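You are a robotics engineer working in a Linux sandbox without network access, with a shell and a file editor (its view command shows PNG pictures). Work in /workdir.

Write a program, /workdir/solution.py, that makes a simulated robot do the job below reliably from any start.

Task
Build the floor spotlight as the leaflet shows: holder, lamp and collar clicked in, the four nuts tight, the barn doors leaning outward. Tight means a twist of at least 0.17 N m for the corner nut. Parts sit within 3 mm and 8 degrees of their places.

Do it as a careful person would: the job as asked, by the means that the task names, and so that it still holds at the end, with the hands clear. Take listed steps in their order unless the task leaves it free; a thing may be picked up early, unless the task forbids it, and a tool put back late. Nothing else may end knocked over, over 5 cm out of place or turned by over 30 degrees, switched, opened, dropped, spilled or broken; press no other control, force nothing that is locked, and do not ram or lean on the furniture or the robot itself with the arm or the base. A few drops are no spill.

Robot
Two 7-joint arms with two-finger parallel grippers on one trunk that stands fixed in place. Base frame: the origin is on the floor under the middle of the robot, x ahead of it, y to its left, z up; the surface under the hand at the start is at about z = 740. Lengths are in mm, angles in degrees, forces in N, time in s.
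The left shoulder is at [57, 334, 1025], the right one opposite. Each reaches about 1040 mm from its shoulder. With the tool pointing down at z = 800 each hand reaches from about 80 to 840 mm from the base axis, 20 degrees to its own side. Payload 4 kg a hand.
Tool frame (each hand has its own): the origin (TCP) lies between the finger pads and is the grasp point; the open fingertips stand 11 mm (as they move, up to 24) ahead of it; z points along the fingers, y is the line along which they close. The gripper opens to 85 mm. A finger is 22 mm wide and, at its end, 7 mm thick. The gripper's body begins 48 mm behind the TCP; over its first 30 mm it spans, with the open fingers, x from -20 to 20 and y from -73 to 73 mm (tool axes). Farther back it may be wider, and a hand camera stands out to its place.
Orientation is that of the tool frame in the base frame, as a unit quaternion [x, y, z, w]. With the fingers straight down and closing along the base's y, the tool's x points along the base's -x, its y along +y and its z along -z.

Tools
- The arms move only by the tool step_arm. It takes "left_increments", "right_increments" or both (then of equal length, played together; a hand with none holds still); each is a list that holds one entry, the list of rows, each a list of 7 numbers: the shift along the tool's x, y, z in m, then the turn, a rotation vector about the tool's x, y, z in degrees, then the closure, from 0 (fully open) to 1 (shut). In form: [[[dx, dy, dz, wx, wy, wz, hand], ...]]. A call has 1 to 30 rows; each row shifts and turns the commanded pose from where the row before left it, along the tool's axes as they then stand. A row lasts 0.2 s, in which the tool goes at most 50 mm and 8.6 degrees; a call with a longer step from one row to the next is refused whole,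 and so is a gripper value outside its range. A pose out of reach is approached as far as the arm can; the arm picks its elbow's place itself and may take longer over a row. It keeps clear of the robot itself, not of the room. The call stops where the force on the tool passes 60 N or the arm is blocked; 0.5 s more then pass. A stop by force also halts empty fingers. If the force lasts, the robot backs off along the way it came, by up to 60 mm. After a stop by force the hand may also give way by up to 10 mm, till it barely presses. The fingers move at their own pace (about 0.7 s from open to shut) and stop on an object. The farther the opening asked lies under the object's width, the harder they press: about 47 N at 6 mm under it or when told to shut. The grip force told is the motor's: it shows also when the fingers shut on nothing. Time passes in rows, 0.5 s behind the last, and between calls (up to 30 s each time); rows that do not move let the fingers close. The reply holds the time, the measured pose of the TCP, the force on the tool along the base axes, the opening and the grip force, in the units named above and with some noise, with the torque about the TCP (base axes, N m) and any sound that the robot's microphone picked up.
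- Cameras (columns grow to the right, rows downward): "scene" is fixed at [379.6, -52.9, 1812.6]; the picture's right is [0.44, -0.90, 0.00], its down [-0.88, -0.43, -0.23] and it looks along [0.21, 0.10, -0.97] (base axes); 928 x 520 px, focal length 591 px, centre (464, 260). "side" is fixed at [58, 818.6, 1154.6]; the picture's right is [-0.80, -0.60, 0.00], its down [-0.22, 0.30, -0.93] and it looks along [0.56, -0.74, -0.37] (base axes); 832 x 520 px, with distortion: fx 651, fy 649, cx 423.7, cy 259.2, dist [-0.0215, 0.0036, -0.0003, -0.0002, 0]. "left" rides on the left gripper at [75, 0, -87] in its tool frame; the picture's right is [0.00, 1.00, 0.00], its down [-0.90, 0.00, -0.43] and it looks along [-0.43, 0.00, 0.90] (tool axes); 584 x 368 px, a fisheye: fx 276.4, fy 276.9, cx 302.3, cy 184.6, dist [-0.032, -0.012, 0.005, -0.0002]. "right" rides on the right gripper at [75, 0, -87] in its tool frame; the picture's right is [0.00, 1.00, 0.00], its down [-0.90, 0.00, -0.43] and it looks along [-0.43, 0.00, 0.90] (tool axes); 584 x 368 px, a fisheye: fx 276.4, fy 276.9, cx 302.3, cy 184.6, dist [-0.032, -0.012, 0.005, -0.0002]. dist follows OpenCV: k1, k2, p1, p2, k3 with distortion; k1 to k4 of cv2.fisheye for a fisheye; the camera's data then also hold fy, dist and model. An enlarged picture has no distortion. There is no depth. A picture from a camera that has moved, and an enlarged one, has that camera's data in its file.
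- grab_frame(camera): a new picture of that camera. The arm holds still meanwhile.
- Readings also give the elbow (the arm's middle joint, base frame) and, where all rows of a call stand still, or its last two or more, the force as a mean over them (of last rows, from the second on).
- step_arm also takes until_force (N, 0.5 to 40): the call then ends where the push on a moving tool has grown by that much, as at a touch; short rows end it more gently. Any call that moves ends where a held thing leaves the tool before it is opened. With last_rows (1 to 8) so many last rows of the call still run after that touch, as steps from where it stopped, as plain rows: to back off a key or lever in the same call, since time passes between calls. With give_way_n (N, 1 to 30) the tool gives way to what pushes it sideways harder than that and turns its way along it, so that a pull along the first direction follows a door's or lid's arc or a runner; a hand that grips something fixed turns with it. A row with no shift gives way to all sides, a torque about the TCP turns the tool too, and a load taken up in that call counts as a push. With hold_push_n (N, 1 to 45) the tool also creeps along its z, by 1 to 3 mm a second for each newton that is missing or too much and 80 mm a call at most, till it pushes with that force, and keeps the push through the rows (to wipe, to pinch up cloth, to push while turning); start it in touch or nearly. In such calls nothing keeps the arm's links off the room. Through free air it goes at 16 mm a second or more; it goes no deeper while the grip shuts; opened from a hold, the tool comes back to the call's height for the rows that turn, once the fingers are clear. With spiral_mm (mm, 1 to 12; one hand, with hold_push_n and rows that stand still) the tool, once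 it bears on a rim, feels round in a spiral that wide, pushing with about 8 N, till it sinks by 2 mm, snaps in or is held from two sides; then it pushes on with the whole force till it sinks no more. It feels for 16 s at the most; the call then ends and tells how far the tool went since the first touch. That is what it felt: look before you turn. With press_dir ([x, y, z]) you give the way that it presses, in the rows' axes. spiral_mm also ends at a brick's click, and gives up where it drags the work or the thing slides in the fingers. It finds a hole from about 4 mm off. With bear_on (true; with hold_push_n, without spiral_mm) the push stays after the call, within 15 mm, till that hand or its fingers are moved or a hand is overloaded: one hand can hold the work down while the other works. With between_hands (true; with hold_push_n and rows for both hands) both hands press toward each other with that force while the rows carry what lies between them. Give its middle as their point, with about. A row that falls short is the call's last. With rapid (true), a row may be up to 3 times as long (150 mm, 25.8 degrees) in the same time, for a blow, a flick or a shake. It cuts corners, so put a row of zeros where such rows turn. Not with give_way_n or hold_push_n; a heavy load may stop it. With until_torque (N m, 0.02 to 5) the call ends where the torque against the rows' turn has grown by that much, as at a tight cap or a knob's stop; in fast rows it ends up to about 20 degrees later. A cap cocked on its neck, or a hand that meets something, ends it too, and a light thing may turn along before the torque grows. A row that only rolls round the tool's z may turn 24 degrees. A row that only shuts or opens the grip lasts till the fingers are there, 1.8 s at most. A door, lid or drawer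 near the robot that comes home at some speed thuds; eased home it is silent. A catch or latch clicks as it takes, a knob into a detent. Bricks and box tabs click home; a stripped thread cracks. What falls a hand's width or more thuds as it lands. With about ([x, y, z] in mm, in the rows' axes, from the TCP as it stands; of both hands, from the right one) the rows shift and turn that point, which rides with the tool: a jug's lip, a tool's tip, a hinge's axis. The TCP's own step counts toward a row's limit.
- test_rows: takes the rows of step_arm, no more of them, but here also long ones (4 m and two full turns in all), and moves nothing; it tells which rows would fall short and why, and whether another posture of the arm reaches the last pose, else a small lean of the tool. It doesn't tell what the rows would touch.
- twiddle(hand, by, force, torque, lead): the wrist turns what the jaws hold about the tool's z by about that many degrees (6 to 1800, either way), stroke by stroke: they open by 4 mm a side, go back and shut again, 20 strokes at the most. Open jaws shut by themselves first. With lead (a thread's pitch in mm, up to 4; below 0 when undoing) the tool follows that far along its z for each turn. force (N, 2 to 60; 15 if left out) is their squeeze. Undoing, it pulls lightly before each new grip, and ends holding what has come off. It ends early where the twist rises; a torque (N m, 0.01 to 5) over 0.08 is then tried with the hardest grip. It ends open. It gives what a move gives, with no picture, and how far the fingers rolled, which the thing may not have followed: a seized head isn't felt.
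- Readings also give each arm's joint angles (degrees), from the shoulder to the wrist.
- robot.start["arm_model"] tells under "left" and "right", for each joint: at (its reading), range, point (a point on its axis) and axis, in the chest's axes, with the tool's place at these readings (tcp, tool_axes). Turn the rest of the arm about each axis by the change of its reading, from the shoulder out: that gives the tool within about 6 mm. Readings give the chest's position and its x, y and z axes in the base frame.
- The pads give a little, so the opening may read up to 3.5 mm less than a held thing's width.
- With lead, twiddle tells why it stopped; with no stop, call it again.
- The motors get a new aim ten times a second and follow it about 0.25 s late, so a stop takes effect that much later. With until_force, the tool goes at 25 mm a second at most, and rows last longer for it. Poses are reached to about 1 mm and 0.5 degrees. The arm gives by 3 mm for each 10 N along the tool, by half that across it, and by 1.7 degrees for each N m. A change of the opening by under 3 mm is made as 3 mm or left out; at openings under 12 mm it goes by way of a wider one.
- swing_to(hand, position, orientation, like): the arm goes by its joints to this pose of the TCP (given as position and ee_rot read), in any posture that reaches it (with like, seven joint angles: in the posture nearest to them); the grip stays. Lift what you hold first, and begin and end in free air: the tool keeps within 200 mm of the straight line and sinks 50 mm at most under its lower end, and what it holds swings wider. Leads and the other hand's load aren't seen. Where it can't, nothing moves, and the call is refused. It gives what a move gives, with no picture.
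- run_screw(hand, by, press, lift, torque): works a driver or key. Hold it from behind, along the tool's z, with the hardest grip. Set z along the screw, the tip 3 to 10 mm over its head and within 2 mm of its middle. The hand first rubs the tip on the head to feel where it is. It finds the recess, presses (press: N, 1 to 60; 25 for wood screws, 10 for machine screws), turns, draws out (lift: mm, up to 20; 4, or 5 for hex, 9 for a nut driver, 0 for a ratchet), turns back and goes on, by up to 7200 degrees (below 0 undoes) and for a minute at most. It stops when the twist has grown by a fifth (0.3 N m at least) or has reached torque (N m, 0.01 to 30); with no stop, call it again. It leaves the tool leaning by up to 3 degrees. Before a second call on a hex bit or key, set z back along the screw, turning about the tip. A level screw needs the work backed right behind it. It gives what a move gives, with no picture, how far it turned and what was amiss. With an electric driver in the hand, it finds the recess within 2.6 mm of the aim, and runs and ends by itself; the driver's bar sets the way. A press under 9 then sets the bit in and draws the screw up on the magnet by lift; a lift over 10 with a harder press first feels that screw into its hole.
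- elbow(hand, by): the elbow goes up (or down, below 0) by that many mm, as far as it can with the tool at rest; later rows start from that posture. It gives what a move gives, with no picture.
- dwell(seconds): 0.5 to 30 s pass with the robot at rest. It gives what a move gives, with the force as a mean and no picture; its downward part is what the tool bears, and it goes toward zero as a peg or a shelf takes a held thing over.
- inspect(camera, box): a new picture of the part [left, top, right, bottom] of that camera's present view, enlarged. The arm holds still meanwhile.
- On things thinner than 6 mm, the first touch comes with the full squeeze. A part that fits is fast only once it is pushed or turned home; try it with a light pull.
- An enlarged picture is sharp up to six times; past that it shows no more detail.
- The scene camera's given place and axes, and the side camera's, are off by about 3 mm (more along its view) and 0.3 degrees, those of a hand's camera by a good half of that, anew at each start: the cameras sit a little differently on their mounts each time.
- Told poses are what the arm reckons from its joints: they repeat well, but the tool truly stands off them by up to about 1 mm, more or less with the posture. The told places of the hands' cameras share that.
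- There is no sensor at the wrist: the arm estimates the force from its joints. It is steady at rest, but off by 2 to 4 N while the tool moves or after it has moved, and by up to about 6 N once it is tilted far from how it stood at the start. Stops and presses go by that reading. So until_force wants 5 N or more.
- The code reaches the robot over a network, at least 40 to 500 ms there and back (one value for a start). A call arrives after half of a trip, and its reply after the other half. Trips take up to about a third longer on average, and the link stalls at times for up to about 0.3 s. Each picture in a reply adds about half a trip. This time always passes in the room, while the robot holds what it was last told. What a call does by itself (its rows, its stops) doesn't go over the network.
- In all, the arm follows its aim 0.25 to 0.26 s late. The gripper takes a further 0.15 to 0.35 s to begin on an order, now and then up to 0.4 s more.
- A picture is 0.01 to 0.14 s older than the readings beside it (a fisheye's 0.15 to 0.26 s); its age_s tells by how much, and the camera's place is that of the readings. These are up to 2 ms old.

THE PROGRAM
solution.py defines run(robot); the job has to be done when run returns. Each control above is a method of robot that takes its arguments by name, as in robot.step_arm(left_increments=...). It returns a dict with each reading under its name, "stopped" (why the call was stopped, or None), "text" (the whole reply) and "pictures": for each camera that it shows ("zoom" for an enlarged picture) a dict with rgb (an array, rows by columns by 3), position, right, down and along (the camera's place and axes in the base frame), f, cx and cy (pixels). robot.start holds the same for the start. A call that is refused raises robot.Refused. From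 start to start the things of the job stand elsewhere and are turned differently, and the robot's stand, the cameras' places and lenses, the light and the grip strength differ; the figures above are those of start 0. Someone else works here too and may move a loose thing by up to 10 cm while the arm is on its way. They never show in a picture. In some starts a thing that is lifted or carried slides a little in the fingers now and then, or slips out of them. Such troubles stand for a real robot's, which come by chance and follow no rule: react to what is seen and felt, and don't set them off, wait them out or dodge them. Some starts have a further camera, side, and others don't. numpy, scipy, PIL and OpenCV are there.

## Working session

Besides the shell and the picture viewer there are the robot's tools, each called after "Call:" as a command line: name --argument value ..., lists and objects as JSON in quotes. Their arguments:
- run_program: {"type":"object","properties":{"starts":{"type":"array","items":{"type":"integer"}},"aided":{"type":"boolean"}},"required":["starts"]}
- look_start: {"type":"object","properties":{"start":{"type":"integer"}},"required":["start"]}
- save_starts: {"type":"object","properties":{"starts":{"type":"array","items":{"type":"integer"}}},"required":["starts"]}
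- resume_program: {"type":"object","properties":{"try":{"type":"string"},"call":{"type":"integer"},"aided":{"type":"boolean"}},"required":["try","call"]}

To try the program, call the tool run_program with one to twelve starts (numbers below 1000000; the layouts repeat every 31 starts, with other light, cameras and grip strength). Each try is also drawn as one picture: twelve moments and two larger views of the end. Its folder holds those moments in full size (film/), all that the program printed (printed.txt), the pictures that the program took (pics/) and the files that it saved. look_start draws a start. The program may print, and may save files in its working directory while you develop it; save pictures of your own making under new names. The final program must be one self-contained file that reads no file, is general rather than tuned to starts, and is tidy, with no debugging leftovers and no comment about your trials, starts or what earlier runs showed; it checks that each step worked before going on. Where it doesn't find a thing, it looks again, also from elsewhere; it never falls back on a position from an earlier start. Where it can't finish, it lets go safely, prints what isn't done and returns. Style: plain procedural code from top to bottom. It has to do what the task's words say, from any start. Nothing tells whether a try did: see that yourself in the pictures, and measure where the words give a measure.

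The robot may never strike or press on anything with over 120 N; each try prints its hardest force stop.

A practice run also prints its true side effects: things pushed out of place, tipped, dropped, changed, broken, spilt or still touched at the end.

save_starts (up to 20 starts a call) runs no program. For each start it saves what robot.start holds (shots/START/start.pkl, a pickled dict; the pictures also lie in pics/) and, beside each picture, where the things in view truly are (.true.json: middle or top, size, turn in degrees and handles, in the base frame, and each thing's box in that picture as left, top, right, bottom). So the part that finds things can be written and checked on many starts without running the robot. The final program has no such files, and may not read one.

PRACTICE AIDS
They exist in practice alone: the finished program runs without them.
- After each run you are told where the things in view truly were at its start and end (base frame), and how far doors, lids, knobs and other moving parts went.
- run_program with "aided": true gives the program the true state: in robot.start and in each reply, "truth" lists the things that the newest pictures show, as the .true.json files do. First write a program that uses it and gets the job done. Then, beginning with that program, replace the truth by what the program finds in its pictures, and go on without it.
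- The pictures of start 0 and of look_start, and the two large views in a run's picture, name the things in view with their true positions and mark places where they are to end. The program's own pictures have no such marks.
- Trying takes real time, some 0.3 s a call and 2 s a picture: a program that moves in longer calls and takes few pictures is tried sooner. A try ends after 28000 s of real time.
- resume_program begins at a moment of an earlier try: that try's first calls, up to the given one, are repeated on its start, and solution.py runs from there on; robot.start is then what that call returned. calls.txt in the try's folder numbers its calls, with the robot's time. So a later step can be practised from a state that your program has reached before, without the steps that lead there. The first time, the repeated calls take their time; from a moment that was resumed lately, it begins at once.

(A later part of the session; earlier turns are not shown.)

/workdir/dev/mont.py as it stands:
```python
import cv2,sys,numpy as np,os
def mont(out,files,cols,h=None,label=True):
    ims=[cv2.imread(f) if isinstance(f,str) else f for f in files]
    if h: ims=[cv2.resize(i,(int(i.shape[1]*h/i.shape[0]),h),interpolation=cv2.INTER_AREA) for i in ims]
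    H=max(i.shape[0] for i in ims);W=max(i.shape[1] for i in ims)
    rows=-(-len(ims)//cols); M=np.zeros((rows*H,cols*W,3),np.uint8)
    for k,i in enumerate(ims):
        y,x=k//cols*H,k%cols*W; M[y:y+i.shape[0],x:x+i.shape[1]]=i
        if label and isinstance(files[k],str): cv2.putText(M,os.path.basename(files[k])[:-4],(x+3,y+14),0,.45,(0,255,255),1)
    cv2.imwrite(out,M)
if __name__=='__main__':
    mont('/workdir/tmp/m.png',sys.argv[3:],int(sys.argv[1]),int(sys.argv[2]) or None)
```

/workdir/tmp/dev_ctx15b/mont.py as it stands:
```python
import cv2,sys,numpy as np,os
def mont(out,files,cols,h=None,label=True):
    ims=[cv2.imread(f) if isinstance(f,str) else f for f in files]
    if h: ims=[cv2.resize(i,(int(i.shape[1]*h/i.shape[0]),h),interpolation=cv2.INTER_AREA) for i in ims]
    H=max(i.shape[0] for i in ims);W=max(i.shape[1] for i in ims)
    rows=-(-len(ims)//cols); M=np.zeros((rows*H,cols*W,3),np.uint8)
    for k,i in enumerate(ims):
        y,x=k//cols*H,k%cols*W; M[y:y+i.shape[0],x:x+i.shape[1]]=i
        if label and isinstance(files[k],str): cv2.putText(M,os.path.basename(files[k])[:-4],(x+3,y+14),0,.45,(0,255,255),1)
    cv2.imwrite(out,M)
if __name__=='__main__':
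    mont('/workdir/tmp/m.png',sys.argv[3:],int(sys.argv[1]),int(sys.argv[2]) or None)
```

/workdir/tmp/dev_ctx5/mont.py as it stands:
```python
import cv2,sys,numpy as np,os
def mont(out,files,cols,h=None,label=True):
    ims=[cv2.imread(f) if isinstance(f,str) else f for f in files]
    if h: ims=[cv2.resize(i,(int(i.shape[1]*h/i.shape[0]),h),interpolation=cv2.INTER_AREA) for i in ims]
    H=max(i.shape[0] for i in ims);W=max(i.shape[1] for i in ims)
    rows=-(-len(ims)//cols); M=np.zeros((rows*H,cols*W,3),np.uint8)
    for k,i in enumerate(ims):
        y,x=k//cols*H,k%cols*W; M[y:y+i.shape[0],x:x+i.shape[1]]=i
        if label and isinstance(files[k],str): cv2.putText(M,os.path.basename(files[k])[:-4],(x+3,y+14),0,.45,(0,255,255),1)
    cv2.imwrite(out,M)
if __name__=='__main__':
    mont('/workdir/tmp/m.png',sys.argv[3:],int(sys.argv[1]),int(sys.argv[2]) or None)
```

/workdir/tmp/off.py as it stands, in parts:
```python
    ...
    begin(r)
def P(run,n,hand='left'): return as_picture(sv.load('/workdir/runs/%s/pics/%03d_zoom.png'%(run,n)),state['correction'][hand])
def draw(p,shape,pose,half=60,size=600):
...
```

```bash
cd /workdir; cat dev/p5_plan.py
```

```text
# ---------------------------------------------------------------- the hand and the room it needs

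def tip_of(width):
    """How far the fingertips stand ahead of the TCP."""
    return float(np.interp(width, (0, 12, 25, 40, 60, 85), (24.1, 24.4, 24.1, 22.8, 19.3, 11.3)))


def opening_for(width):
    return float(np.clip(width + 8, 13, 85))


def hand_boxes(narrow, wide):
    """Low and high corners of boxes that hold the +y half of the hand at any opening from narrow to wide."""
    tip, near, far = tip_of(narrow), narrow / 2, wide / 2
    return np.float32([((-11, near, tip - 37.5), (11, far + 7.5, tip)),
                       ((-8, near + 3, tip - 40), (8, far + 13.5, tip - 7)),
                       ((-15, near - 4, tip - 58), (15, far + 32, tip - 35)),
                       ((-22, -20, -105), (22, max(65, far + 33), tip - 49)),
                       ((-42, -20, -150), (42, 42, -76)),
                       ((30, -20, -120), (106, 20, -74)),
                       ((-61, -20, -110), (-37, 24, -64)),
                       ((-55, -20, -360), (55, 55, -128)),
                       ((0, -20, -205), (92, 42, -128))])


def hand_points(boxes, counts):
    """A lattice of points in each box of both halves of the hand."""
    points = np.vstack([np.stack(np.meshgrid(*np.linspace(low, high, counts).T), -1).reshape(-1, 3)
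                        for low, high in boxes])
    return np.vstack([points, points * (1, -1, 1)])


def room(pose, boxes, points):
    """The gap (mm, 25 at most) between the points and the hand at the pose, or on its way there along its z."""
    local = (points - np.float32(pose[:3, 3])) @ np.float32(pose[:3, :3])
    x, y, z = local[(local[:, 2] < boxes[:, 1, 2].max() + 25) & (local[:, 2] > -380) & (np.abs(local[:, 1]) < 100)].T
    low, high, y = boxes[:, 0, :, None], boxes[:, 1, :, None], np.abs(y)
    outside = np.maximum(np.maximum(low[:, 0] - x, x - high[:, 0]), np.maximum(low[:, 1] - y, y - high[:, 1]))
    return float(np.maximum(outside, z - high[:, 2]).min(initial=25))


def surface(kind):
    return np.vstack([SHAPES[kind]["points"], SHAPES[kind]["skin"]])


def all_points(without):
    return np.vstack([np.empty((0, 3))] + [carry(thing["pose"], surface(thing["kind"])) for thing in state["things"]
                                           if not any(thing is other for other in without)])


def obstacles(near, without=()):
    """Points on the known things: all of those near the point, and a share of those farther off."""
    points = all_points(without)
    distance, share = norm(points - near), np.arange(len(points))
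    tall = points[:, 2] > TABLE + 35
    return np.float32(points[(distance < 60) | (distance < 130) & (share % 3 == 0) | tall & (share % 9 == 0)])


def aboard(thing):
    """Whether the thing is within or above the chassis' cage."""
    return np.abs(carry(inv(state["chassis"]["pose"]), centre_of(thing))[:2]).max() < 56


def arm_room(hand, pose, points):
    """The gap between the points and the forearm."""
    elbow = elbow_for(hand, pose)
    forearm = pose[:3, 3] - WRIST_TO_TCP * pose[:3, 2] - elbow
    part = np.clip((points - elbow) @ forearm / (forearm @ forearm), 0, 1)
    return norm(points - elbow - part[:, None] * forearm).min(initial=200) - 65


# ---------------------------------------------------------------- ways to grip each part

def both_ends(low, high, dips):
    return [((0, 0, high), Y, -Z, dips), ((0, 0, low), Y, Z, dips)]


PANEL_PINCHES = [((x, 0, 79), Y, -Z, (12, 18)) for x in (-24, 0, 24)] \
    + [((side * 42.3, 0, 45), Y, -side * X, (18,)) for side in (-1, 1)] + [((0, 0, 39.5), Z, Y, (0.9,))]

# A pinch: a point, the line along which the fingers close, the way in, and how far past the point the pads may dip.
PINCHES = {
    "holder": both_ends(0, 24, (9, 14, 20)) + [((0, 0, 12), Y, X, (6, 11))],
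    "reflector": both_ends(21.5, 30, (8, 12, 17)) + [((0, 0, 26), Y, X, (10,))],
    "ring": both_ends(3.8, 20, (9, 13, 18)) + [((0, 0, 12), Y, X, (10,))],
    "lens": both_ends(7, 19, (7, 10.5, 16)) + [((0, 0, 13), Y, X, (10,))],
    "nut": both_ends(4, 14, (7.4, 10, 13)) + [((0, 0, 9), Y, X, (6, 10))],
    "lamp": both_ends(0, 38, (12, 17)) + [((0, 0, z), Y, X, (3.5, 5.8)) for z in (-1, 30)]
    + [((0, y, 21.5), Z, X, (4.5,)) for y in (-6, -3, 0, 3, 6)],
    "louvred panel": PANEL_PINCHES,
    "plain panel": PANEL_PINCHES,
    "mount": [((0, 0, 13.7), Y, -Z, (5.1,))],
    "collar": both_ends(8, 24.6, (9, 15)) + [((side * 36, 0, 24.6), Y, -Z, (10,)) for side in (-1, 1)]
    + [((0, 0, 14), Y, X, (10,))],
    "filter": [((0, -25.5, 24), across, -Z, (10, 15)) for across in (X, Y)]
    + [((0, 4, 2), X, way * Z, (1.3, 5)) for way in (-1, 1)],
    "leaf": [((0, 0.8, -11), X, way * BLADE_NORMAL, (1.8, 2.8, 4.2, 5.6, 9)) for way in (-1, 1)]
    + [((0, 0.8, -15.7), across, Z, (12,)) for across in (X, Y)]
    + [((x, 9.5, 12.5), CHORD, way * CHORD_NORMAL, (2.2, 4.5, 8)) for x in (-12, 0, 12) for way in (-1, 1)]
    + [(BLADE * along, X, way * BLADE_NORMAL, (2.5, 5, 9)) for along in (8, 15, 22, 29, 40) for way in (-1, 1)]
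    + [(BLADE * 44.6 + X * x, BLADE_NORMAL, -BLADE, (14, 22)) for x in (-20, 0, 20)]
    + [(BLADE * 29 + X * side * 31, BLADE_NORMAL, -side * X, (14, 22)) for side in (-1, 1)],
}


def grip_at(kind, tip):
    """The grip that results with the middle of the fingertips at that frame of the part, or None."""
    points = carry(inv(tip), surface(kind))
    inside = np.minimum(11 - np.abs(points[:, 0]), np.minimum(-points[:, 2], points[:, 2] + 37.5))
    points, inside = points[inside > 0], inside[inside > 0]
    if not len(points):
        return None
    low, high = points[:, 1].min(), points[:, 1].max()
    centres, spreads, edgewise = [], [], kind == "leaf" and high - low > 36
    for face in (low, high):
        weights = np.clip(inside / 2.5, 0, 1) * (np.abs(points[:, 1] - face) < 0.45)
        centres.append(np.average(points, 0, weights))
        spreads.append(np.sqrt((weights @ norm(points - centres[-1]) ** 2 / weights.sum() + 0.5) * weights.max()))
        if weights.max() < 0.36 or edgewise and centres[-1][2] > -2.2:
            return None
    width, skew = high - low, norm((centres[0] - centres[1])[::2])
    frame = tip @ shift(0, (low + high) / 2, -tip_of(width))
    slant = 0.3 if kind == "leaf" and not edgewise else 0.17
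    if not 2 < width < 82.5 or skew > 2 + slant * width \
            or room(frame, hand_boxes(width + 1.2, opening_for(width)), surface(kind)) < 0.4:
        return None
    lever = norm(carry(tip, np.mean(centres, 0)) - SHAPES[kind]["skin"].mean(0))
    askew = 8 * skew / (width + 5) + 30 * KINDS[kind]["round"] * abs(tip[2, 1]) * norm(tip[:2, 1])
    cost = (2 + lever / 10) / min(spreads) + askew + 0.4 * (width > 78) + 3 * edgewise
    return {"frame": frame, "width": width, "cost": cost}


def pinch_tips(kind):
    """Groups of like frames for the fingertips: at the part's pinches, and just above the table that it lies on."""
    for point, across, inward, dips in PINCHES[kind]:
        pinch = shift(*point)
        pinch[:3, :3] = np.c_[np.cross(across, inward), across, inward]
        for lean in (0, 8, -8, 17, -17, 30, -30, 45, -45, 60, -60):
            for dip in dips:
                yield [pinch @ shift(aside, 0, dip - 11 * abs(np.sin(np.radians(lean)))) @ turn_y(lean)
                       for aside in (0, 3, -3, 6, -6)]
    for lie in KINDS[kind]["lies"] if kind in ("leaf", "lamp") else ():
        for yaw in range(0, 180, 10):
            for lean in (0, 20, -20, 35, -35, 48, -48, 58, -58):
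                height = TABLE + 0.5 + 11 * abs(np.sin(np.radians(lean)))
                floor = inv(resting(kind, lie)) @ turn_z(yaw) @ shift(z=height)
                yield [floor @ shift(aside) @ DOWN @ turn_y(lean) for aside in range(-54, 55, 2)]


def grips_of(kind):
    """All the grips on a part: the tool's frame in the part's frame, the width, and a cost for a weak hold."""
    if kind not in state["grips"]:
        groups = [[grip for grip in (grip_at(kind, tip) for tip in tips) if grip] for tips in pinch_tips(kind)]
        grips = [min(group, key=lambda grip: round(grip["cost"], 1)) for group in groups if group]
        state["grips"][kind] = grips + [{**grip, "frame": grip["frame"] @ turn_z(180)} for grip in grips]
    return state["grips"][kind]


def vary_grips(kind):
    """Adds grips that lie a little off the known ones, for a part in a tight place."""
    grips = grips_of(kind)
    chance = np.random.default_rng(len(grips))
    tips = [grip["frame"] @ shift(*chance.normal((0, 0, tip_of(grip["width"])), (4, 0, 2)))
            @ turn(chance.normal(0, (4, 8, 6))) for grip in chance.choice(grips, 1500)]
    grips += [{**grip, "cost": grip["cost"] + 2} for grip in (grip_at(kind, tip) for tip in tips) if grip]


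def likes(kind):
    """The turns that leave a part looking the same."""
    return np.array([turn_z(yaw) for yaw in range(0, 360, 15)] if KINDS[kind]["round"] else symmetries(kind))


def boxes_for(grip):
    return hand_boxes(grip["width"], opening_for(grip["width"]))


def over_table(tools, grip):
    """How far the hand stays above the table at each of the poses."""
    boxes, up = boxes_for(grip), tools[..., 2, None, :3] * (1, 0, 1) - np.abs(tools[..., 2, None, :3]) * Y
    return np.minimum(boxes[:, 0] * up, boxes[:, 1] * up).sum(-1).min(-1) + tools[..., 2, 3] - TABLE


def efforts(hand, tools, grip, rise):
    """What it costs the arm to grip at each of the poses and to lift by rise; infinite where it cannot."""
    leans, costs = np.degrees(np.arccos(np.clip(-tools[..., 2, 2], -1, 1))), np.full(tools.shape[:-2], np.inf)
    reach = norm(tools[..., :3, 3] - WRIST_TO_TCP * tools[..., :3, 2] - state["shoulder"][hand])
    fits = (leans < 95) & (reach < UPPER_ARM + FOREARM) & (over_table(tools, grip) > -0.3)
    if fits.any():
        poses = np.array([tools[fits], tools[fits] @ shift(z=-30), shift(z=rise) @ tools[fits]])
        costs[fits] = strain(hand, poses).max(0) + (leans[fits] / 50) ** 2
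    return costs


def failures(frame):
    """How often a grip like this one has been in vain in the present step."""
    return sum(rows_between(frame, other @ like, 4) < 2
               for other in state["failed"] for like in (np.eye(4), turn_z(180)))


def ways_to_hold(kind, poses, grips, without, rise, hands=HANDS):
    """Each hand's and grip's best way to hold the part at one of the poses and lift it by rise, cheapest first."""
    poses, ways = np.array(poses), []
    points = obstacles(carry(poses[0], middle_of(SHAPES[kind])), without)
    tall = points[points[:, 2] > TABLE + 60]
    for index, grip in enumerate(grips):
        tools, gaps = poses @ grip["frame"], {}
        for hand in hands:
            costs, best = efforts(hand, tools, grip, rise) + 2 * failures(grip["frame"]), {"cost": np.inf}
            for at in np.argsort(costs):
                if costs[at] >= best["cost"] - 0.2:
                    break
                if at not in gaps:
                    gaps[at] = 25
                    for height in np.linspace(0, rise, 2 + int(rise // 25)) if tools[at, 2, 2] > -0.9995 else (0,):
                        if gaps[at] > 0.8:
                            gaps[at] = min(gaps[at], room(shift(z=height) @ tools[at], boxes_for(grip), points))
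                if gaps[at] > 0.8 and costs[at] + 3 / gaps[at] < best["cost"] and arm_room(hand, tools[at], tall) > 0:
                    best = {"cost": costs[at] + 3 / gaps[at], "hand": hand, "grip": grip, "index": index,
                            "pose": poses[at], "gap": gaps[at]}
            ways += [best] if best["cost"] < np.inf else []
    return sorted(ways, key=price)


def price(way):
    return way["cost"] + way["grip"]["cost"]


# ---------------------------------------------------------------- getting a part from one grip into another

def other_than(hand):
    return HANDS[hand == "left"]


def hands_apart(first, second):
    """The gap between two hands with these grips on one part."""
    boxes = boxes_for(first), boxes_for(second)
    points = np.float32(np.vstack([hand_points(boxes[0][:3], 5), hand_points(boxes[0][3:], 4)]))
    relative = inv(first["frame"]) @ second["frame"]
    return min(room(relative, boxes[1][:2], points), room(relative, boxes[1][2:], points) - 8)


MEETING_TURNS = np.array([placed(turn(vector), (0, 0, 0))
                          for vector in Rotation.random(1500, 1).as_rotvec(degrees=True)])


def meeting_spots():
    """Places in the air between the arms, well within the table's edges and away from the chassis, each with a cost."""
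    spots, kept = np.array([(x, y) for x in range(420, 700, 20) for y in range(-300, 301, 20)], float), []
    costs = norm(spots - (470, 0)) / 150 + np.maximum(130 - inland(spots), 0) / 25 \
        + np.maximum(240 - norm(spots - state["chassis"]["pose"][:2, 3]), 0) / 60
    for at in np.argsort(costs):
        if len(kept) < 3 and (norm(spots[kept] - spots[at]) > 90).all():
            kept.append(at)
    return [(np.append(spots[at], height), costs[at] - costs.min() + extra)
            for at in kept for height, extra in ((900, 0), (990, 0.5))]


def meeting(kind, spots, giver, given, taken):
    """The cost and the pose of a part in the air at which both hands can have it in their grips."""
    taker, best = other_than(giver), (np.inf, None)
    for spot, extra, points in spots:
        if extra >= best[0]:
            continue
        poses = shift(*spot) @ MEETING_TURNS @ shift(*-middle_of(SHAPES[kind]))
        tools = {giver: poses @ given["frame"], taker: poses @ taken["frame"]}
        costs = np.full(len(poses), extra, float)
        for hand in HANDS:
            costs += np.maximum(strain(hand, tools[hand]), strain(hand, tools[hand] @ shift(z=-80)))
            costs += np.where(tools[hand][:, 2, 2] < 0.1, 0.5 * (1 + SIDE[hand] * tools[hand][:, 1, 2]), np.inf)
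        costs[tools["right"][:, 1, 2] - tools["left"][:, 1, 2] < 0.8] = np.inf
        for at in np.argsort(costs)[:6]:
            if costs[at] < best[0] and all(room(pose, hand_boxes(0, 85), points) > 20
                                           and arm_room(hand, pose, points) > 20 for hand in HANDS
                                           for pose in (tools[hand][at], tools[hand][at] @ shift(z=-80))):
                best = costs[at], poses[at]
    return best


def varied(ways, most):
    """The cheapest ways that differ from each other."""
    kept = []
    for way in ways:
        if len(kept) < most and all(way["hand"] != other["hand"]
                                    or rows_between(way["grip"]["frame"], other["grip"]["frame"], 4) > 2.4
                                    for other in kept):
            kept.append(way)
    return kept


def handover(thing, firsts, seconds):
    """The cheapest passing of a part from one of the first ways to hold it to one of the second."""
    kind = thing["kind"]
    pairs = [(price(first) + price(second), first, second, like) for first in firsts for second in seconds
             if first["hand"] != second["hand"] for like in likes(kind)[::2 if KINDS[kind]["round"] else 1]]
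    spots = [(spot, extra, obstacles(spot, [thing])) for spot, extra in meeting_spots()]
    best, tries = {"cost": np.inf}, 0
    for cost, first, second, like in sorted(pairs, key=lambda pair: pair[0]):
        taken = {**second["grip"], "frame": like @ second["grip"]["frame"]}
        if cost + 1 >= best["cost"] or tries > 60:
            break
        opposed = angle_between(first["grip"]["frame"][:3, 2], taken["frame"][:3, 2]) > 55
        if opposed and (gap := hands_apart(first["grip"], taken)) > 3:
            tries += 1
            strained, pose = meeting(kind, spots, first["hand"], first["grip"], taken)
            if cost + strained + 6 / gap < best["cost"]:
                best = {"cost": cost + strained + 6 / gap, "first": first, "taken": taken, "meeting": pose}
    return best


# A place to set a part down on is planned this far above the table; the rest of the way is felt.
SHY = 3.0


def free_spots(kind, without):
    """Places on the table with room for the part and a hand, the roomiest first."""
    spots = [(x, y) for x in range(300, 800, 20) for y in range(-400, 700, 20)]
    spaces = np.minimum(cKDTree(all_points(without)[::4, :2]).query(spots)[0], inland(spots)) - radius_of(SHAPES[kind])
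    return [(spots[at], spaces[at]) for at in np.argsort(-spaces) if spaces[at] > 12]


def hindrance(thing, pose, ways):
    """What the things about it add to the cost of taking the part up from that pose in one of the ways."""
    poses = pose @ likes(thing["kind"])
    hopes = np.array([efforts(way["hand"], poses @ way["grip"]["frame"], way["grip"], 40).min() + price(way)
                      for way in ways])
    for way in (ways[at] for at in np.argsort(hopes) if hopes[at] < np.inf):
        for again in ways_to_hold(thing["kind"], poses, [way["grip"]], [thing], 40, [way["hand"]]):
            return again["cost"] + price(way) - hopes.min()
    return np.inf


def relay(thing, firsts, seconds):
    """The cheapest way to set the part down where one of the second ways to hold it can take it up again.
    If need be, it is let go a little above the table, the fingertips being on that."""
    kind, options, best = thing["kind"], [], {"cost": np.inf}
    lies = np.array([[resting(kind, turn_z(yaw) @ lie) @ like for like in likes(kind)]
                     for lie in KINDS[kind]["lies"] for yaw in np.arange(0, KINDS[kind]["yaws"] or 1, 30)])
    spots = free_spots(kind, [thing])[:240:3]
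    if not spots or not seconds or "panel" in kind:
        return best
    poses = np.array([shift(*spot) @ lies for spot, _ in spots])
    after = np.min([efforts(way["hand"], poses @ way["grip"]["frame"], way["grip"], 40) + price(way)
                    for way in seconds], 0)
    after = after.min(2, keepdims=True) + np.array([15 / min(space, 70) for _, space in spots])[:, None, None]
    for first in firsts[:6]:
        drops, held = np.clip(-over_table(poses @ first["grip"]["frame"], first["grip"]), SHY, 16), poses.copy()
        held[..., 2, 3] += drops
        costs = efforts(first["hand"], held @ first["grip"]["frame"], first["grip"], 40) + after
        costs += (drops > SHY + 0.3) * (3 + drops / 5)
        options += [(costs[at].min() + price(first), first, held[at][costs[at] < costs[at].min() + 0.7])
                    for at in np.argsort(costs.min((1, 2)))[:8] if costs[at].min() < np.inf]
    for cost, first, places in sorted(options, key=lambda option: option[0]):
        if cost + 0.5 >= best["cost"]:
            break
        for way in ways_to_hold(kind, places, [first["grip"]], [thing], 40, [first["hand"]]):
            total = cost + 3 / way["gap"] + hindrance(thing, resting(kind, way["pose"]), seconds)
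            if total < best["cost"]:
                best = {"cost": total, "first": first, "down": way}
    return best


def route(thing, firsts, lasts):
    """How to get the part from one of the first ways to hold it into one of the last: straight, by way of the table,
    from hand to hand, or by up to three such changes. A change costs more each time that it is made in one step."""
    ends = {(way["hand"], way["index"]): way for way in lasts}
    routes = [{"cost": price(way) + price(ends[key]), "first": way, "last": ends[key]}
              for way in firsts if (key := (way["hand"], way["index"])) in ends] + [{"cost": np.inf}]
    firsts, seconds = varied(firsts, 24), varied(lasts, 24)
    for extra, planner in ((3, relay), (5, handover), (8, relay), (10, handover), (20, handover)):
        if firsts and lasts and min(option["cost"] for option in routes) > extra + 3:
            seconds = go_betweens(thing, seconds) if extra in (8, 20) else seconds
            option = planner(thing, firsts, seconds)
            routes.append({**option, "cost": option["cost"] + extra + 2 * state["changes"].count(planner.__name__)})
    return min(routes, key=lambda option: option["cost"])


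def go_betweens(thing, lasts):
    """Ways to hold the part from which the other hand can take it in one of the last ways,
    with some for each way that it may lie."""
    kind = thing["kind"]
    ways = [{"hand": hand, "grip": grip, "cost": 0} for grip in sorted(grips_of(kind), key=lambda grip: grip["cost"])
            for hand in {other_than(way["hand"]) for way in lasts}]
    chosen = varied(ways, 60)
    for lie in KINDS[kind]["lies"]:
        lying = resting(kind, lie)
        chosen += varied([way for way in ways if over_table(lying @ way["grip"]["frame"], way["grip"]) > -0.3], 8)
    onward = [(way, handover(thing, [way], [last for last in lasts if last["hand"] != way["hand"]][:6])["cost"])
              for way in chosen]
    return sorted([{**way, "cost": cost - way["grip"]["cost"]} for way, cost in onward if cost < np.inf], key=price)


# ---------------------------------------------------------------- sliding a part to where it can be gripped

def relief_of(points, corner):
    """A map, a cell to the mm from that corner on, of how high the things with these points stand, bar their rims."""
    relief = np.zeros((700, 700))
    np.maximum.at(relief, tuple(np.int32(points[:, :2] - corner).clip(0, 699).T), points[:, 2])
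    return ndimage.grey_erosion(ndimage.grey_dilation(relief, 9), 12)


def slides(thing):
    """Shifts along the table that take the thing to where it lies freer and in easier reach, with their costs, cheapest
    first. After shifts that were in vain, longer ones in other directions are preferred. In the cage, the way leads
    toward the middle."""
    if aboard(thing) and centre_of(thing)[2] < TABLE + FLOOR + 35:
        inward = (state["chassis"]["pose"][:3, 3] - centre_of(thing)) * (1, 1, 0)
        return [(2 * len(state["slid"]) + 40 / (norm(inward) * part + 1), inward * part) for part in (0.55, 0.35)]
    body = carry(thing["pose"], SHAPES[thing["kind"]]["points"][::4])
    others, corner = all_points([thing]), centre_of(thing)[:2] - 350
    lengths, options, tree, relief = np.arange(4, 260, 4), [], cKDTree(others[:, :2]), relief_of(others, corner)
    for yaw in range(0, 360, 10):
        shifts = lengths[:, None] * turn_z(yaw)[:3, 0]
        places, bodies = centre_of(thing) + shifts, (body + shifts[:, None])[..., :2]
        crowding = 35 - np.minimum(tree.query(bodies, distance_upper_bound=35)[0], 35)
        clashes = (relief[tuple(np.int32(bodies - corner).T)].T > body[:, 2] + 2.5).sum(1)
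        awkward = np.min([np.abs(norm((places - state["shoulder"][hand])[:, :2]) - 520) for hand in HANDS], 0)
        costs = np.cumsum(np.minimum(clashes / 8, 1)) + crowding.mean(1) / 4 + crowding.max(1) / 15 + lengths / 80
        costs += np.maximum(awkward - 130, 0) / 30 + np.interp(inland(places), (20, 35, 80), (30, 2, 0))
        costs += np.maximum(170 - norm((places - state["chassis"]["pose"][:3, 3])[:, :2]), 0) / 30
        costs += 2 * sum(angle_between(shifts[0], earlier) < 25 for earlier in state["slid"])
        costs[:6] = np.inf
        costs += np.maximum(20 * len(state["slid"]) - lengths, 0) / 25
        options.append((costs.min(), shifts[costs.argmin()]))
    return sorted(options, key=lambda option: option[0])


def touches(thing):
    """Openings, costs and poses with which both fingertips rest on the thing, near its middle."""
    body = carry(thing["pose"], surface(thing["kind"]))
    middle = carry(thing["pose"], SHAPES[thing["kind"]]["skin"].mean(0))
    leaning = np.array([DOWN @ turn_y(lean) @ shift(9 * np.sign(lean)) for lean in (0, 20, -20, 35, -35, 48, 60)])
    for yaw in range(0, 360, 10 if aboard(thing) or state["troubles"] > 1 else 30):
        for offset in (0, 10, -10):
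            spot = shift(*middle[:2]) @ turn_z(yaw) @ shift(offset)
            along, across, heights = carry(inv(spot), body).T
            for width in (0, 12, 30, 46)[not aboard(thing) and state["troubles"] < 2:]:
                under = [(np.abs(along) < 11) & (np.abs(side * across - width / 2 - 3) < 5) for side in (-1, 1)]
                low, high = sorted(heights[finger].max(initial=0) for finger in under)
                if high - low < 20 < low:
                    cost = (high - low + abs(offset)) / 8 + abs(width - 12) / 12
                    yield width, cost, shift(z=high) @ spot @ leaning @ shift(z=-tip_of(width))


def slide_for(thing):
    """The cheapest way to make one of the shifts with the fingertips pressed on the thing.
    After trouble, less room will do."""
    best, stances, gap = {"cost": np.inf}, list(touches(thing)), max(1.5 - state["troubles"] / 2, -2)
    for cost, move_by in slides(thing)[:36 if state["troubles"] else 12]:
        stroke = np.array([shift(*offset) for offset in np.linspace(0, move_by, 3 + int(norm(move_by) / 15))])
        points = np.vstack([obstacles(centre_of(thing) + move_by * part, [thing]) for part in (0, 0.6)])
        options = [(cost + extra + effort, hand, width, start)
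                   for width, extra, starts in stances for hand in HANDS if cost + extra < best["cost"]
                   for start, effort in zip(starts, efforts(hand, stroke[[0, -1], None] @ shift(z=2) @ starts,
                                                            {"width": width}, 40).max(0))]
        for total, hand, width, start in sorted(options, key=lambda option: option[0]):
            path = stroke @ start
            path[4:, 2, 3] -= over_table(start, {"width": width}) - 2
            if total < best["cost"] and all(room(pose, hand_boxes(width, width), points) > gap
                                            and arm_room(hand, pose, points) > 0 for pose in path):
                grip = {"frame": inv(thing["pose"]) @ start, "width": width}
                best = {"cost": total, "first": {"hand": hand, "pose": thing["pose"], "grip": grip}, "slide": move_by}
    return best
```

```bash
cd /workdir; cat runs/053_start364/printed.txt; cat tmp/g1.py; cat tmp/ck.py; ls tmp | head -100; ls shots; ls runs/053_start364/pics/*.png | xargs -n1 basename | sort -n | awk -F_ '$1>1250{printf "%s ",$1}'
```

```text
lamp: the lamp has slipped
lamp: the lamp is not where it was
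filter: the part has slipped out
filter: the filter is not where it was
leaf: the leaf has slipped
leaf: the leaf is not where it was
leaf: the leaf could not be gripped
leaf: the leaf has slipped
leaf: the leaf is not where it was
leaf: the leaf is not where it was
leaf: the leaf has slipped
leaf: the leaf is not where it was
leaf: the part has slipped out
leaf: the leaf is not where it was
leaf: the leaf could not be gripped
leaf: the leaf could not be gripped
leaf: there is no way to take a leaf to its seat
the leaf could not be fitted
Not done: leaf
import glob,sys
for f in sorted(glob.glob('/workdir/dev/p[1-9]_*.py'))+['/workdir/dev/dbg.py']: exec(open(f).read())
state['grips']={}; state['shoulder']={h:np.array([60,330*SIDE[h],1024.8]) for h in HANDS}; state['hold']=None
def setup(i):
    _,state['things'],_,state['table']=pickle.load(open(f'/workdir/tmp/s{i}.pkl','rb'))
    state['failed']=[]; state['slid']=[]; state['changes']=[]; state['troubles']=0; state['haunts']=[]
    for t in state['things']: t['pose']=laid_flat(t['kind'],t['pose']) if t['kind'] in KINDS else t['pose']
    state['chassis']=of_kind('chassis')[0]; state['chassis']['seat']=np.eye(4); state['things'].append({'kind':'studs','pose':state['chassis']['pose'],'seat':np.eye(4)})
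def desc(r):
    if 'slide' in r: return 'SLIDE%.0f/c%.0f'%(norm(r['slide']),r['cost']-20)
    f=r['first']; t=angle_between((f['pose']@f['grip']['frame'])[:3,2],-Z)
    return '%s%s%.0f/w%.0f/g%.0f/c%.0f'%(f['hand'][0],'D' if 'last' in r else 'R' if 'down' in r else 'H',t,f['grip']['width'],f['gap'],r['cost'])
def why(step,t):
    k=step['kind']
    if not ways_to_seat(step,grips_of(k),[t]): return 'NOSEAT'
    return 'NONE' if ways_to_hold(k,[t['pose']@l for l in likes(k)],grips_of(k),[t],40) else 'NOPICK'
def seat(step,t): t.update(pose=seat_of(step),seat=step['seat'])
def upto(i,n):
    setup(i)
    for step in STEPS[:n]:
        if loose(step['kind']): seat(step,loose(step['kind'])[0])
def cached_grips():
    key=hash(open('/workdir/dev/p5_plan.py').read().split('def likes')[0]) if 0 else open('/workdir/dev/p5_plan.py').read().split('def likes')[0]
    try:
        k,g=pickle.load(open('/workdir/tmp/grips.pkl','rb')); assert k==key; state['grips']=g
    except Exception:
        t0=time.time()
        for k in PINCHES: grips_of(k)
        print({k:len(v) for k,v in state['grips'].items()},time.time()-t0); pickle.dump((key,state['grips']),open('/workdir/tmp/grips.pkl','wb'))
cached_grips()
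if __name__=='__main__':
  for i in map(int,sys.argv[1:]):
    setup(i); out=[]; t0=time.time()
    for step in STEPS:
        k=step['kind']
        if not loose(k): continue
        r,t=plan_for(step)
        if t is None:
            t=loose(k)[0]; out.append(k[:4]+':'+why(step,t)+str(centre_of(t).round().astype(int))+'t%.0f'%angle_between(t['pose'][:3,2],Z))
        elif 'last' not in r or r['cost']>4.5: out.append(k[:4]+':'+desc(r))
        seat(step,t)
    print(i,' '.join(out),int(time.time()-t0),flush=True)
import glob,sys,pickle,time
for f in sorted(glob.glob('/workdir/dev/p[1-9]_*.py')): exec(open(f).read())
np.set_printoptions(precision=1,suppress=True,linewidth=200)
def load(run,n):
    state.update(pickle.load(open('/workdir/runs/%s/ck%04d.pkl'%(run,n),'rb'))); state.setdefault('grips',{}); state.setdefault('failed',[]); state.setdefault('slid',[]); state.setdefault('changes',[]); state.setdefault('haunts',[])
    import re; m=re.findall(r'^STEP (\d+) .* #%d$'%n,open('/workdir/runs/%s/log.txt'%run).read(),re.M)
    return state['steps'][int(m[-1])] if m else next(s for s in state['steps'] if not s['done'])
a.txt
a1.py
a2.py
a3.py
a4.py
a5.py
a6.py
a7.py
a8.py
b.txt
c0left.pkl
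c1.py
cases.txt
ck.py
cs.py
d1.py
dev_ctx10
dev_ctx11
dev_ctx12
dev_ctx13
dev_ctx14
dev_ctx15
dev_ctx15b
dev_ctx5
dev_ctx6
dev_ctx7
dev_ctx8
dev_ctx9
dev_pre_wrap
e1.py
e2.py
e3.py
e4.py
e5.py
e6.py
e7.py
ed.py
ej.py
f1.py
f2.py
f3.py
f4.py
f5.py
final_v2.py
fl.py
fl2.py
g1.out
g1.py
g10.py
g11.py
g12.py
g13.py
g1a.out
g1a.txt
g1b.out
g1b.txt
g2.py
g3.py
g4.py
g5.py
g6.py
g7.py
g8.py
g9.py
grips.pkl
h1.py
h2.py
h3.py
h4.py
h5.py
k1.py
l1.py
le.py
lp.py
m.png
m1.png
m1.py
m2.py
m3.py
m4.py
m5.py
m6.py
nutlog.py
o4.png
old_s
pv.py
r1.py
r2.py
r3.py
r3a.txt
r3b.txt
r4.py
r5.py
r6.py
r7.py
runs.txt
s0.pkl
s0.png
s1.pkl
s1.png
0
1
10
109
11
12
13
14
140
15
16
17
18
19
2
20
21
22
23
24
25
26
27
28
29
3
30
31
32
33
34
343
349
35
36
38
4
40
44
47
48
5
51
53
58
6
61
64
65
67
7
78
8
9
95
96
1252 1258 1264 1268 1270 1274 1283 1292 1296 1300 1305 1309 1313 1318 1322 1326 1337 1341 1346 1356 1361 1367 1372 1377 1397 1399 1403 1405 1414 1416 1425 1430 1436 1442 1448 1465 1467 1472 1474 1483 1485 1493 1498 1504 1510 1515 1535 1537 1542 1544 1553 1555 1564 1569 1585 1589 1593 1598 1602 1606 1616 1621 1636 1640 1645 1655 1660 1676 1680 1684 1690 1694 1699 1709 1722 1726 1730 1736 1740 1744 1753 1757 1763 1772 1777 1789 1793 1797 1806 1811 1815 1825 1830 1836 1840 1855 1859 1863 1868 1872 1876 1881 1885 1889 1897 1902 1917 1921 1925 1934 1939 1954 1958 1962 1970 
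```

View /workdir/runs/053_start364/film.png

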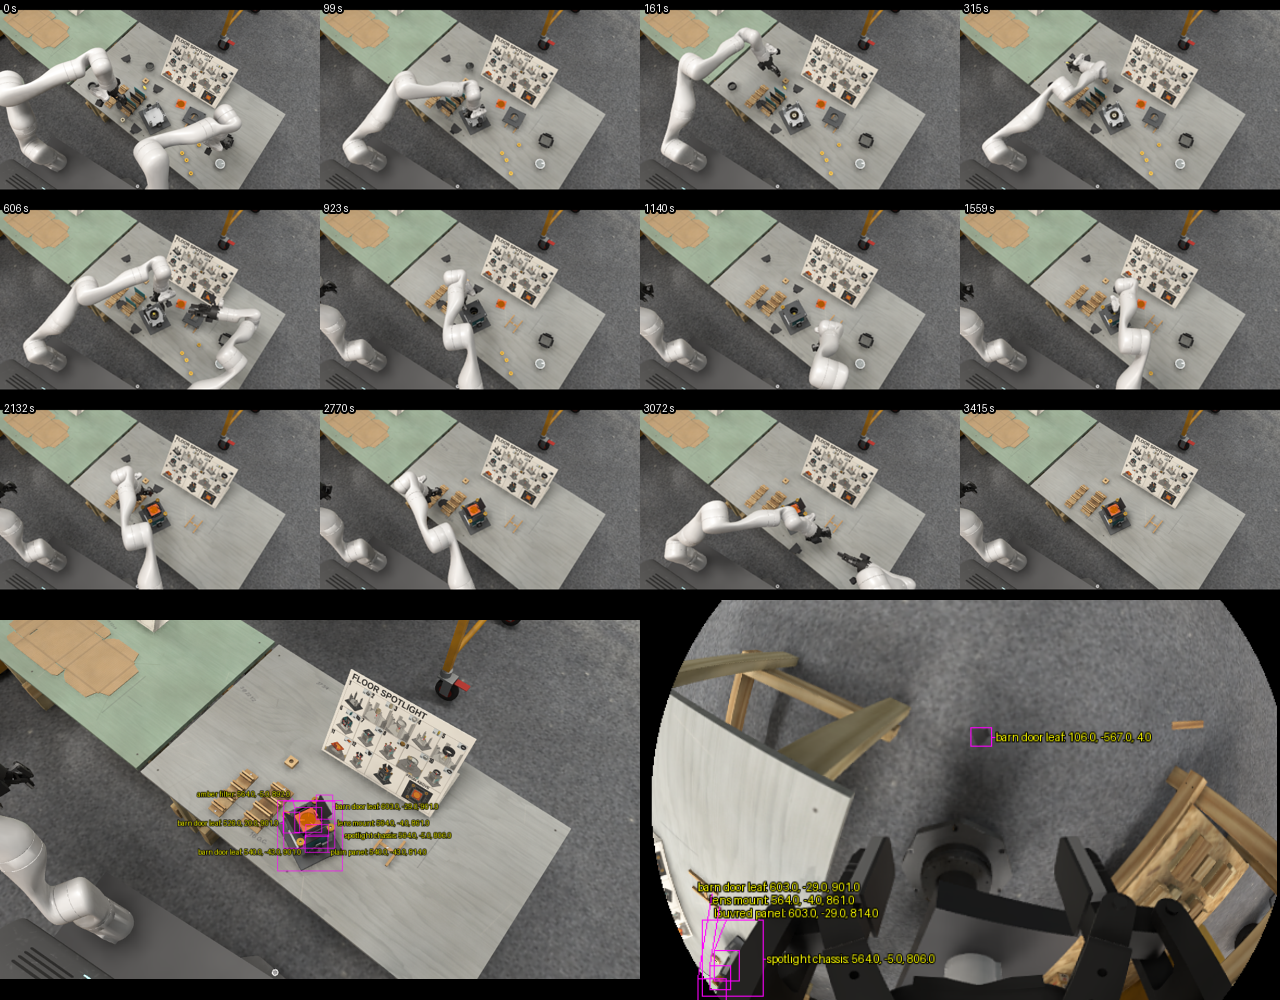

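```bash
cd /workdir; cat > tmp/pl.py <<'E'
import glob,sys,os,cv2,numpy as np
sys.path.insert(0,'dev')
from mont import mont
r,cols,h=sys.argv[1],int(sys.argv[2]),int(sys.argv[3]); ims=[]
for n in sys.argv[4:]:
    i=cv2.imread('runs/%s/pics/%03d_zoom.png'%(r,int(n))); s=h/max(i.shape[:2]); i=cv2.resize(i,None,fx=s,fy=s,interpolation=cv2.INTER_AREA)
    cv2.putText(i,n,(3,14),0,.5,(0,255,255),1); ims.append(i)
mont('tmp/m.png',ims,cols)
E
python3 tmp/pl.py 053_start364 5 290 1564 1569 1616 1621 1655 1660 1699 1709 1753 1757 1763 1772 1777 1825 1830 1836 1840 1897 1902 1939; cat dev/p3_parts.py | sed -n 1,166p | grep -n -i -A12 "leaf\|BLADE" | head -70
```

```text
7:BLADE, BLADE_NORMAL = turn_x(-LEAN)[:3, 2], turn_x(-LEAN)[:3, 1]
8-CHORD, CHORD_NORMAL = turn_x(-17.2)[:3, 2], turn_x(-17.2)[:3, 1]
9-TIGHT = 0.17
10-
11-
12-def ring_at(radius, height, sides=24):
13-    """A thin band that stands for the mouth of a hole."""
14-    return lathe([(radius, height - 0.01), (radius, height + 0.01)], sides)
15-
16-
17-def chassis_faces():
18-    post = prism([(38, 38), (43, 38), (43, 43), (47.1, 43), (47.1, 38), (52, 38), (52, 52), (38, 52), (38, 47.1),
19-                  (43.02, 47.1), (43.02, 43.02), (38, 43.02)], FLOOR, POST_TOP)
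--
42:def leaf_faces():
43:    """The origin lies in the bend; the tab points down and the blade leans toward +y."""
44:    blade = prism([(-17.6, 0), (17.6, 0), (27, 9.2), (34, 44.6), (-34, 44.6), (-27, 9.2)], -1.3, 1.3)
45-    tab = loft([oblong(14, -0.25, 1.85, -15.7), oblong(15, -1.25, 2.85, -14), oblong(15, -1.25, 2.85, 0.5)])
46:    return moved(turn_x(90 - LEAN), blade) + tab
47-
48-
49-SLOTS = (-63, -21, 21, 63)
50-STUDS = round_about(moved(shift(STUD, STUD), lathe([(2.95, POST_TOP), (2.95, 130.5), (1.85, 132)], 12)))
51-PANEL = box(-42.3, 42.3, -1.5, 1.5, 0, 79)
52-FACES = {
53:    "leaflet": moved(turn_y(28.2), box(0, 4, -208, 208, 0, 316) + box(-0.5, 0, -190, -106, 11, 83)),
54-    "chassis": chassis_faces(),
55-    "studs": STUDS,
56-    "stocked rack": rack_faces(35, 30) + sum((moved(shift(0, slot, 6), PANEL) for slot in SLOTS), []),
57-    "panel rack": rack_faces(35, 30),
58:    "leaf rack": rack_faces(25, 20.5),
59-    "mount": box(-56, 56, -56, 56, 0, 7.8) + box(-28.8, 28.8, -28.8, 28.8, 7.8, 13.7) + ring_at(24.1, 13.7, 32)
60-    + ring_at(24.1, 0, 32) + round_about(moved(shift(STUD, STUD), ring_at(3.9, 7.8, 12))),
61-    "collar": collar_faces(),
62-    "filter": box(-28.8, 28.8, -28.8, 28.8, 0, 4) + box(-10, 10, -27.5, -23.5, 4, 24) + ring_at(22.6, 4, 32),
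63-    "ring": lathe([(22, 0), (24, 0), (25, 1), (25, 3.8), (28, 3.8), (28, 20), (22, 20), (22, 0)]),
64-    "reflector": lathe([(12.7, 0), (17, 0), (28, 21.5), (28, 30), (25.4, 30), (25.4, 22.5), (12.7, 2), (12.7, 0)]),
65-    "lens": lathe([(22, 0), (23, 1), (23, 7), (27, 7), (27, 19), (22.4, 19), (22.4, 17)]),
66-    "block": box(-17, 17, -17, 17, 0, 14) + ring_at(7.4, 14, 16),
67-    "rest": round_about(box(26, 34, -49, 49, 0, 8), 2) + box(-26, 26, -5, 5, 0, 5),
68-    "holder": lathe([(5.5, 8), (5.5, 0), (12, 0), (12, 24), (7.1, 24), (7.1, 13)], 24),
69-    "nut": lathe([(3.2, 0), (6.5, 0), (6.5, 4), (11.2, 4), (11.2, 14), (3.2, 14), (3.2, 0)], 24),
70-    "lamp": lathe([(5.5, 0), (6.5, 1), (6.5, 16), (7.5, 16), (7.5, 38), (1.8, 43)], 24),
--
73:    "leaf": leaf_faces(),
74-}
75-
76-# Ranges of brightness, of red over blue and of red over green, as logarithms measured against the table.
77-GLARE = [((0.18, 2), (-0.1, 1), (-0.05, 0.15))]
78-DARK = [((-3, -0.35), (-0.15, 0.06), (-0.08, 0.06))]
79-WOOD = [((-1.5, 0.3), (0.3, 1.4), (0.1, 0.4))]
80-BRASS = [((-1.4, 0.5), (0.25, 3), (0.0, 0.4))] + GLARE
81-ORANGE = [((-1.5, 0.4), (0.5, 4), (0.38, 1.2))]
82-AMBER = [((-0.5, 0.1), (0.55, 4), (0.27, 0.4))] + ORANGE
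83-YELLOW = [((-0.5, 0.6), (0.25, 2), (-0.05, 0.14))]
84-TEAL = [((-2.5, 0.3), (-2, -0.25), (-2, -0.2))]
85-GLASS = [((-0.1, 0.6), (-0.2, -0.06), (-0.1, 0))] + GLARE
--
98:    "leaflet": kind_of(ORANGE, 1, lies=(turn_z(-75),), yaws=150, least=0.08, loose=False),
99-    "chassis": kind_of(DARK, 2, least=0.27),
100-    "studs": kind_of(STEEL, 4, 0, loose=False),
101-    "stocked rack": kind_of(WOOD, 2, least=0.27, loose=False),
102:    "leaf rack": kind_of(WOOD, 2, least=0.2, loose=False),
103-    "panel rack": kind_of(WOOD, 2, least=0.2, loose=False),
104-    "collar": kind_of(DARK, 4, least=0.5),
105-    "mount": kind_of(DARK, 4, lift=6),
106-    "filter": kind_of(AMBER, 1),
107-    "lens": kind_of(GLASS, 0),
108-    "ring": kind_of(DARK, 0, least=0.58),
109-    "reflector": kind_of(STEEL, 0),
```

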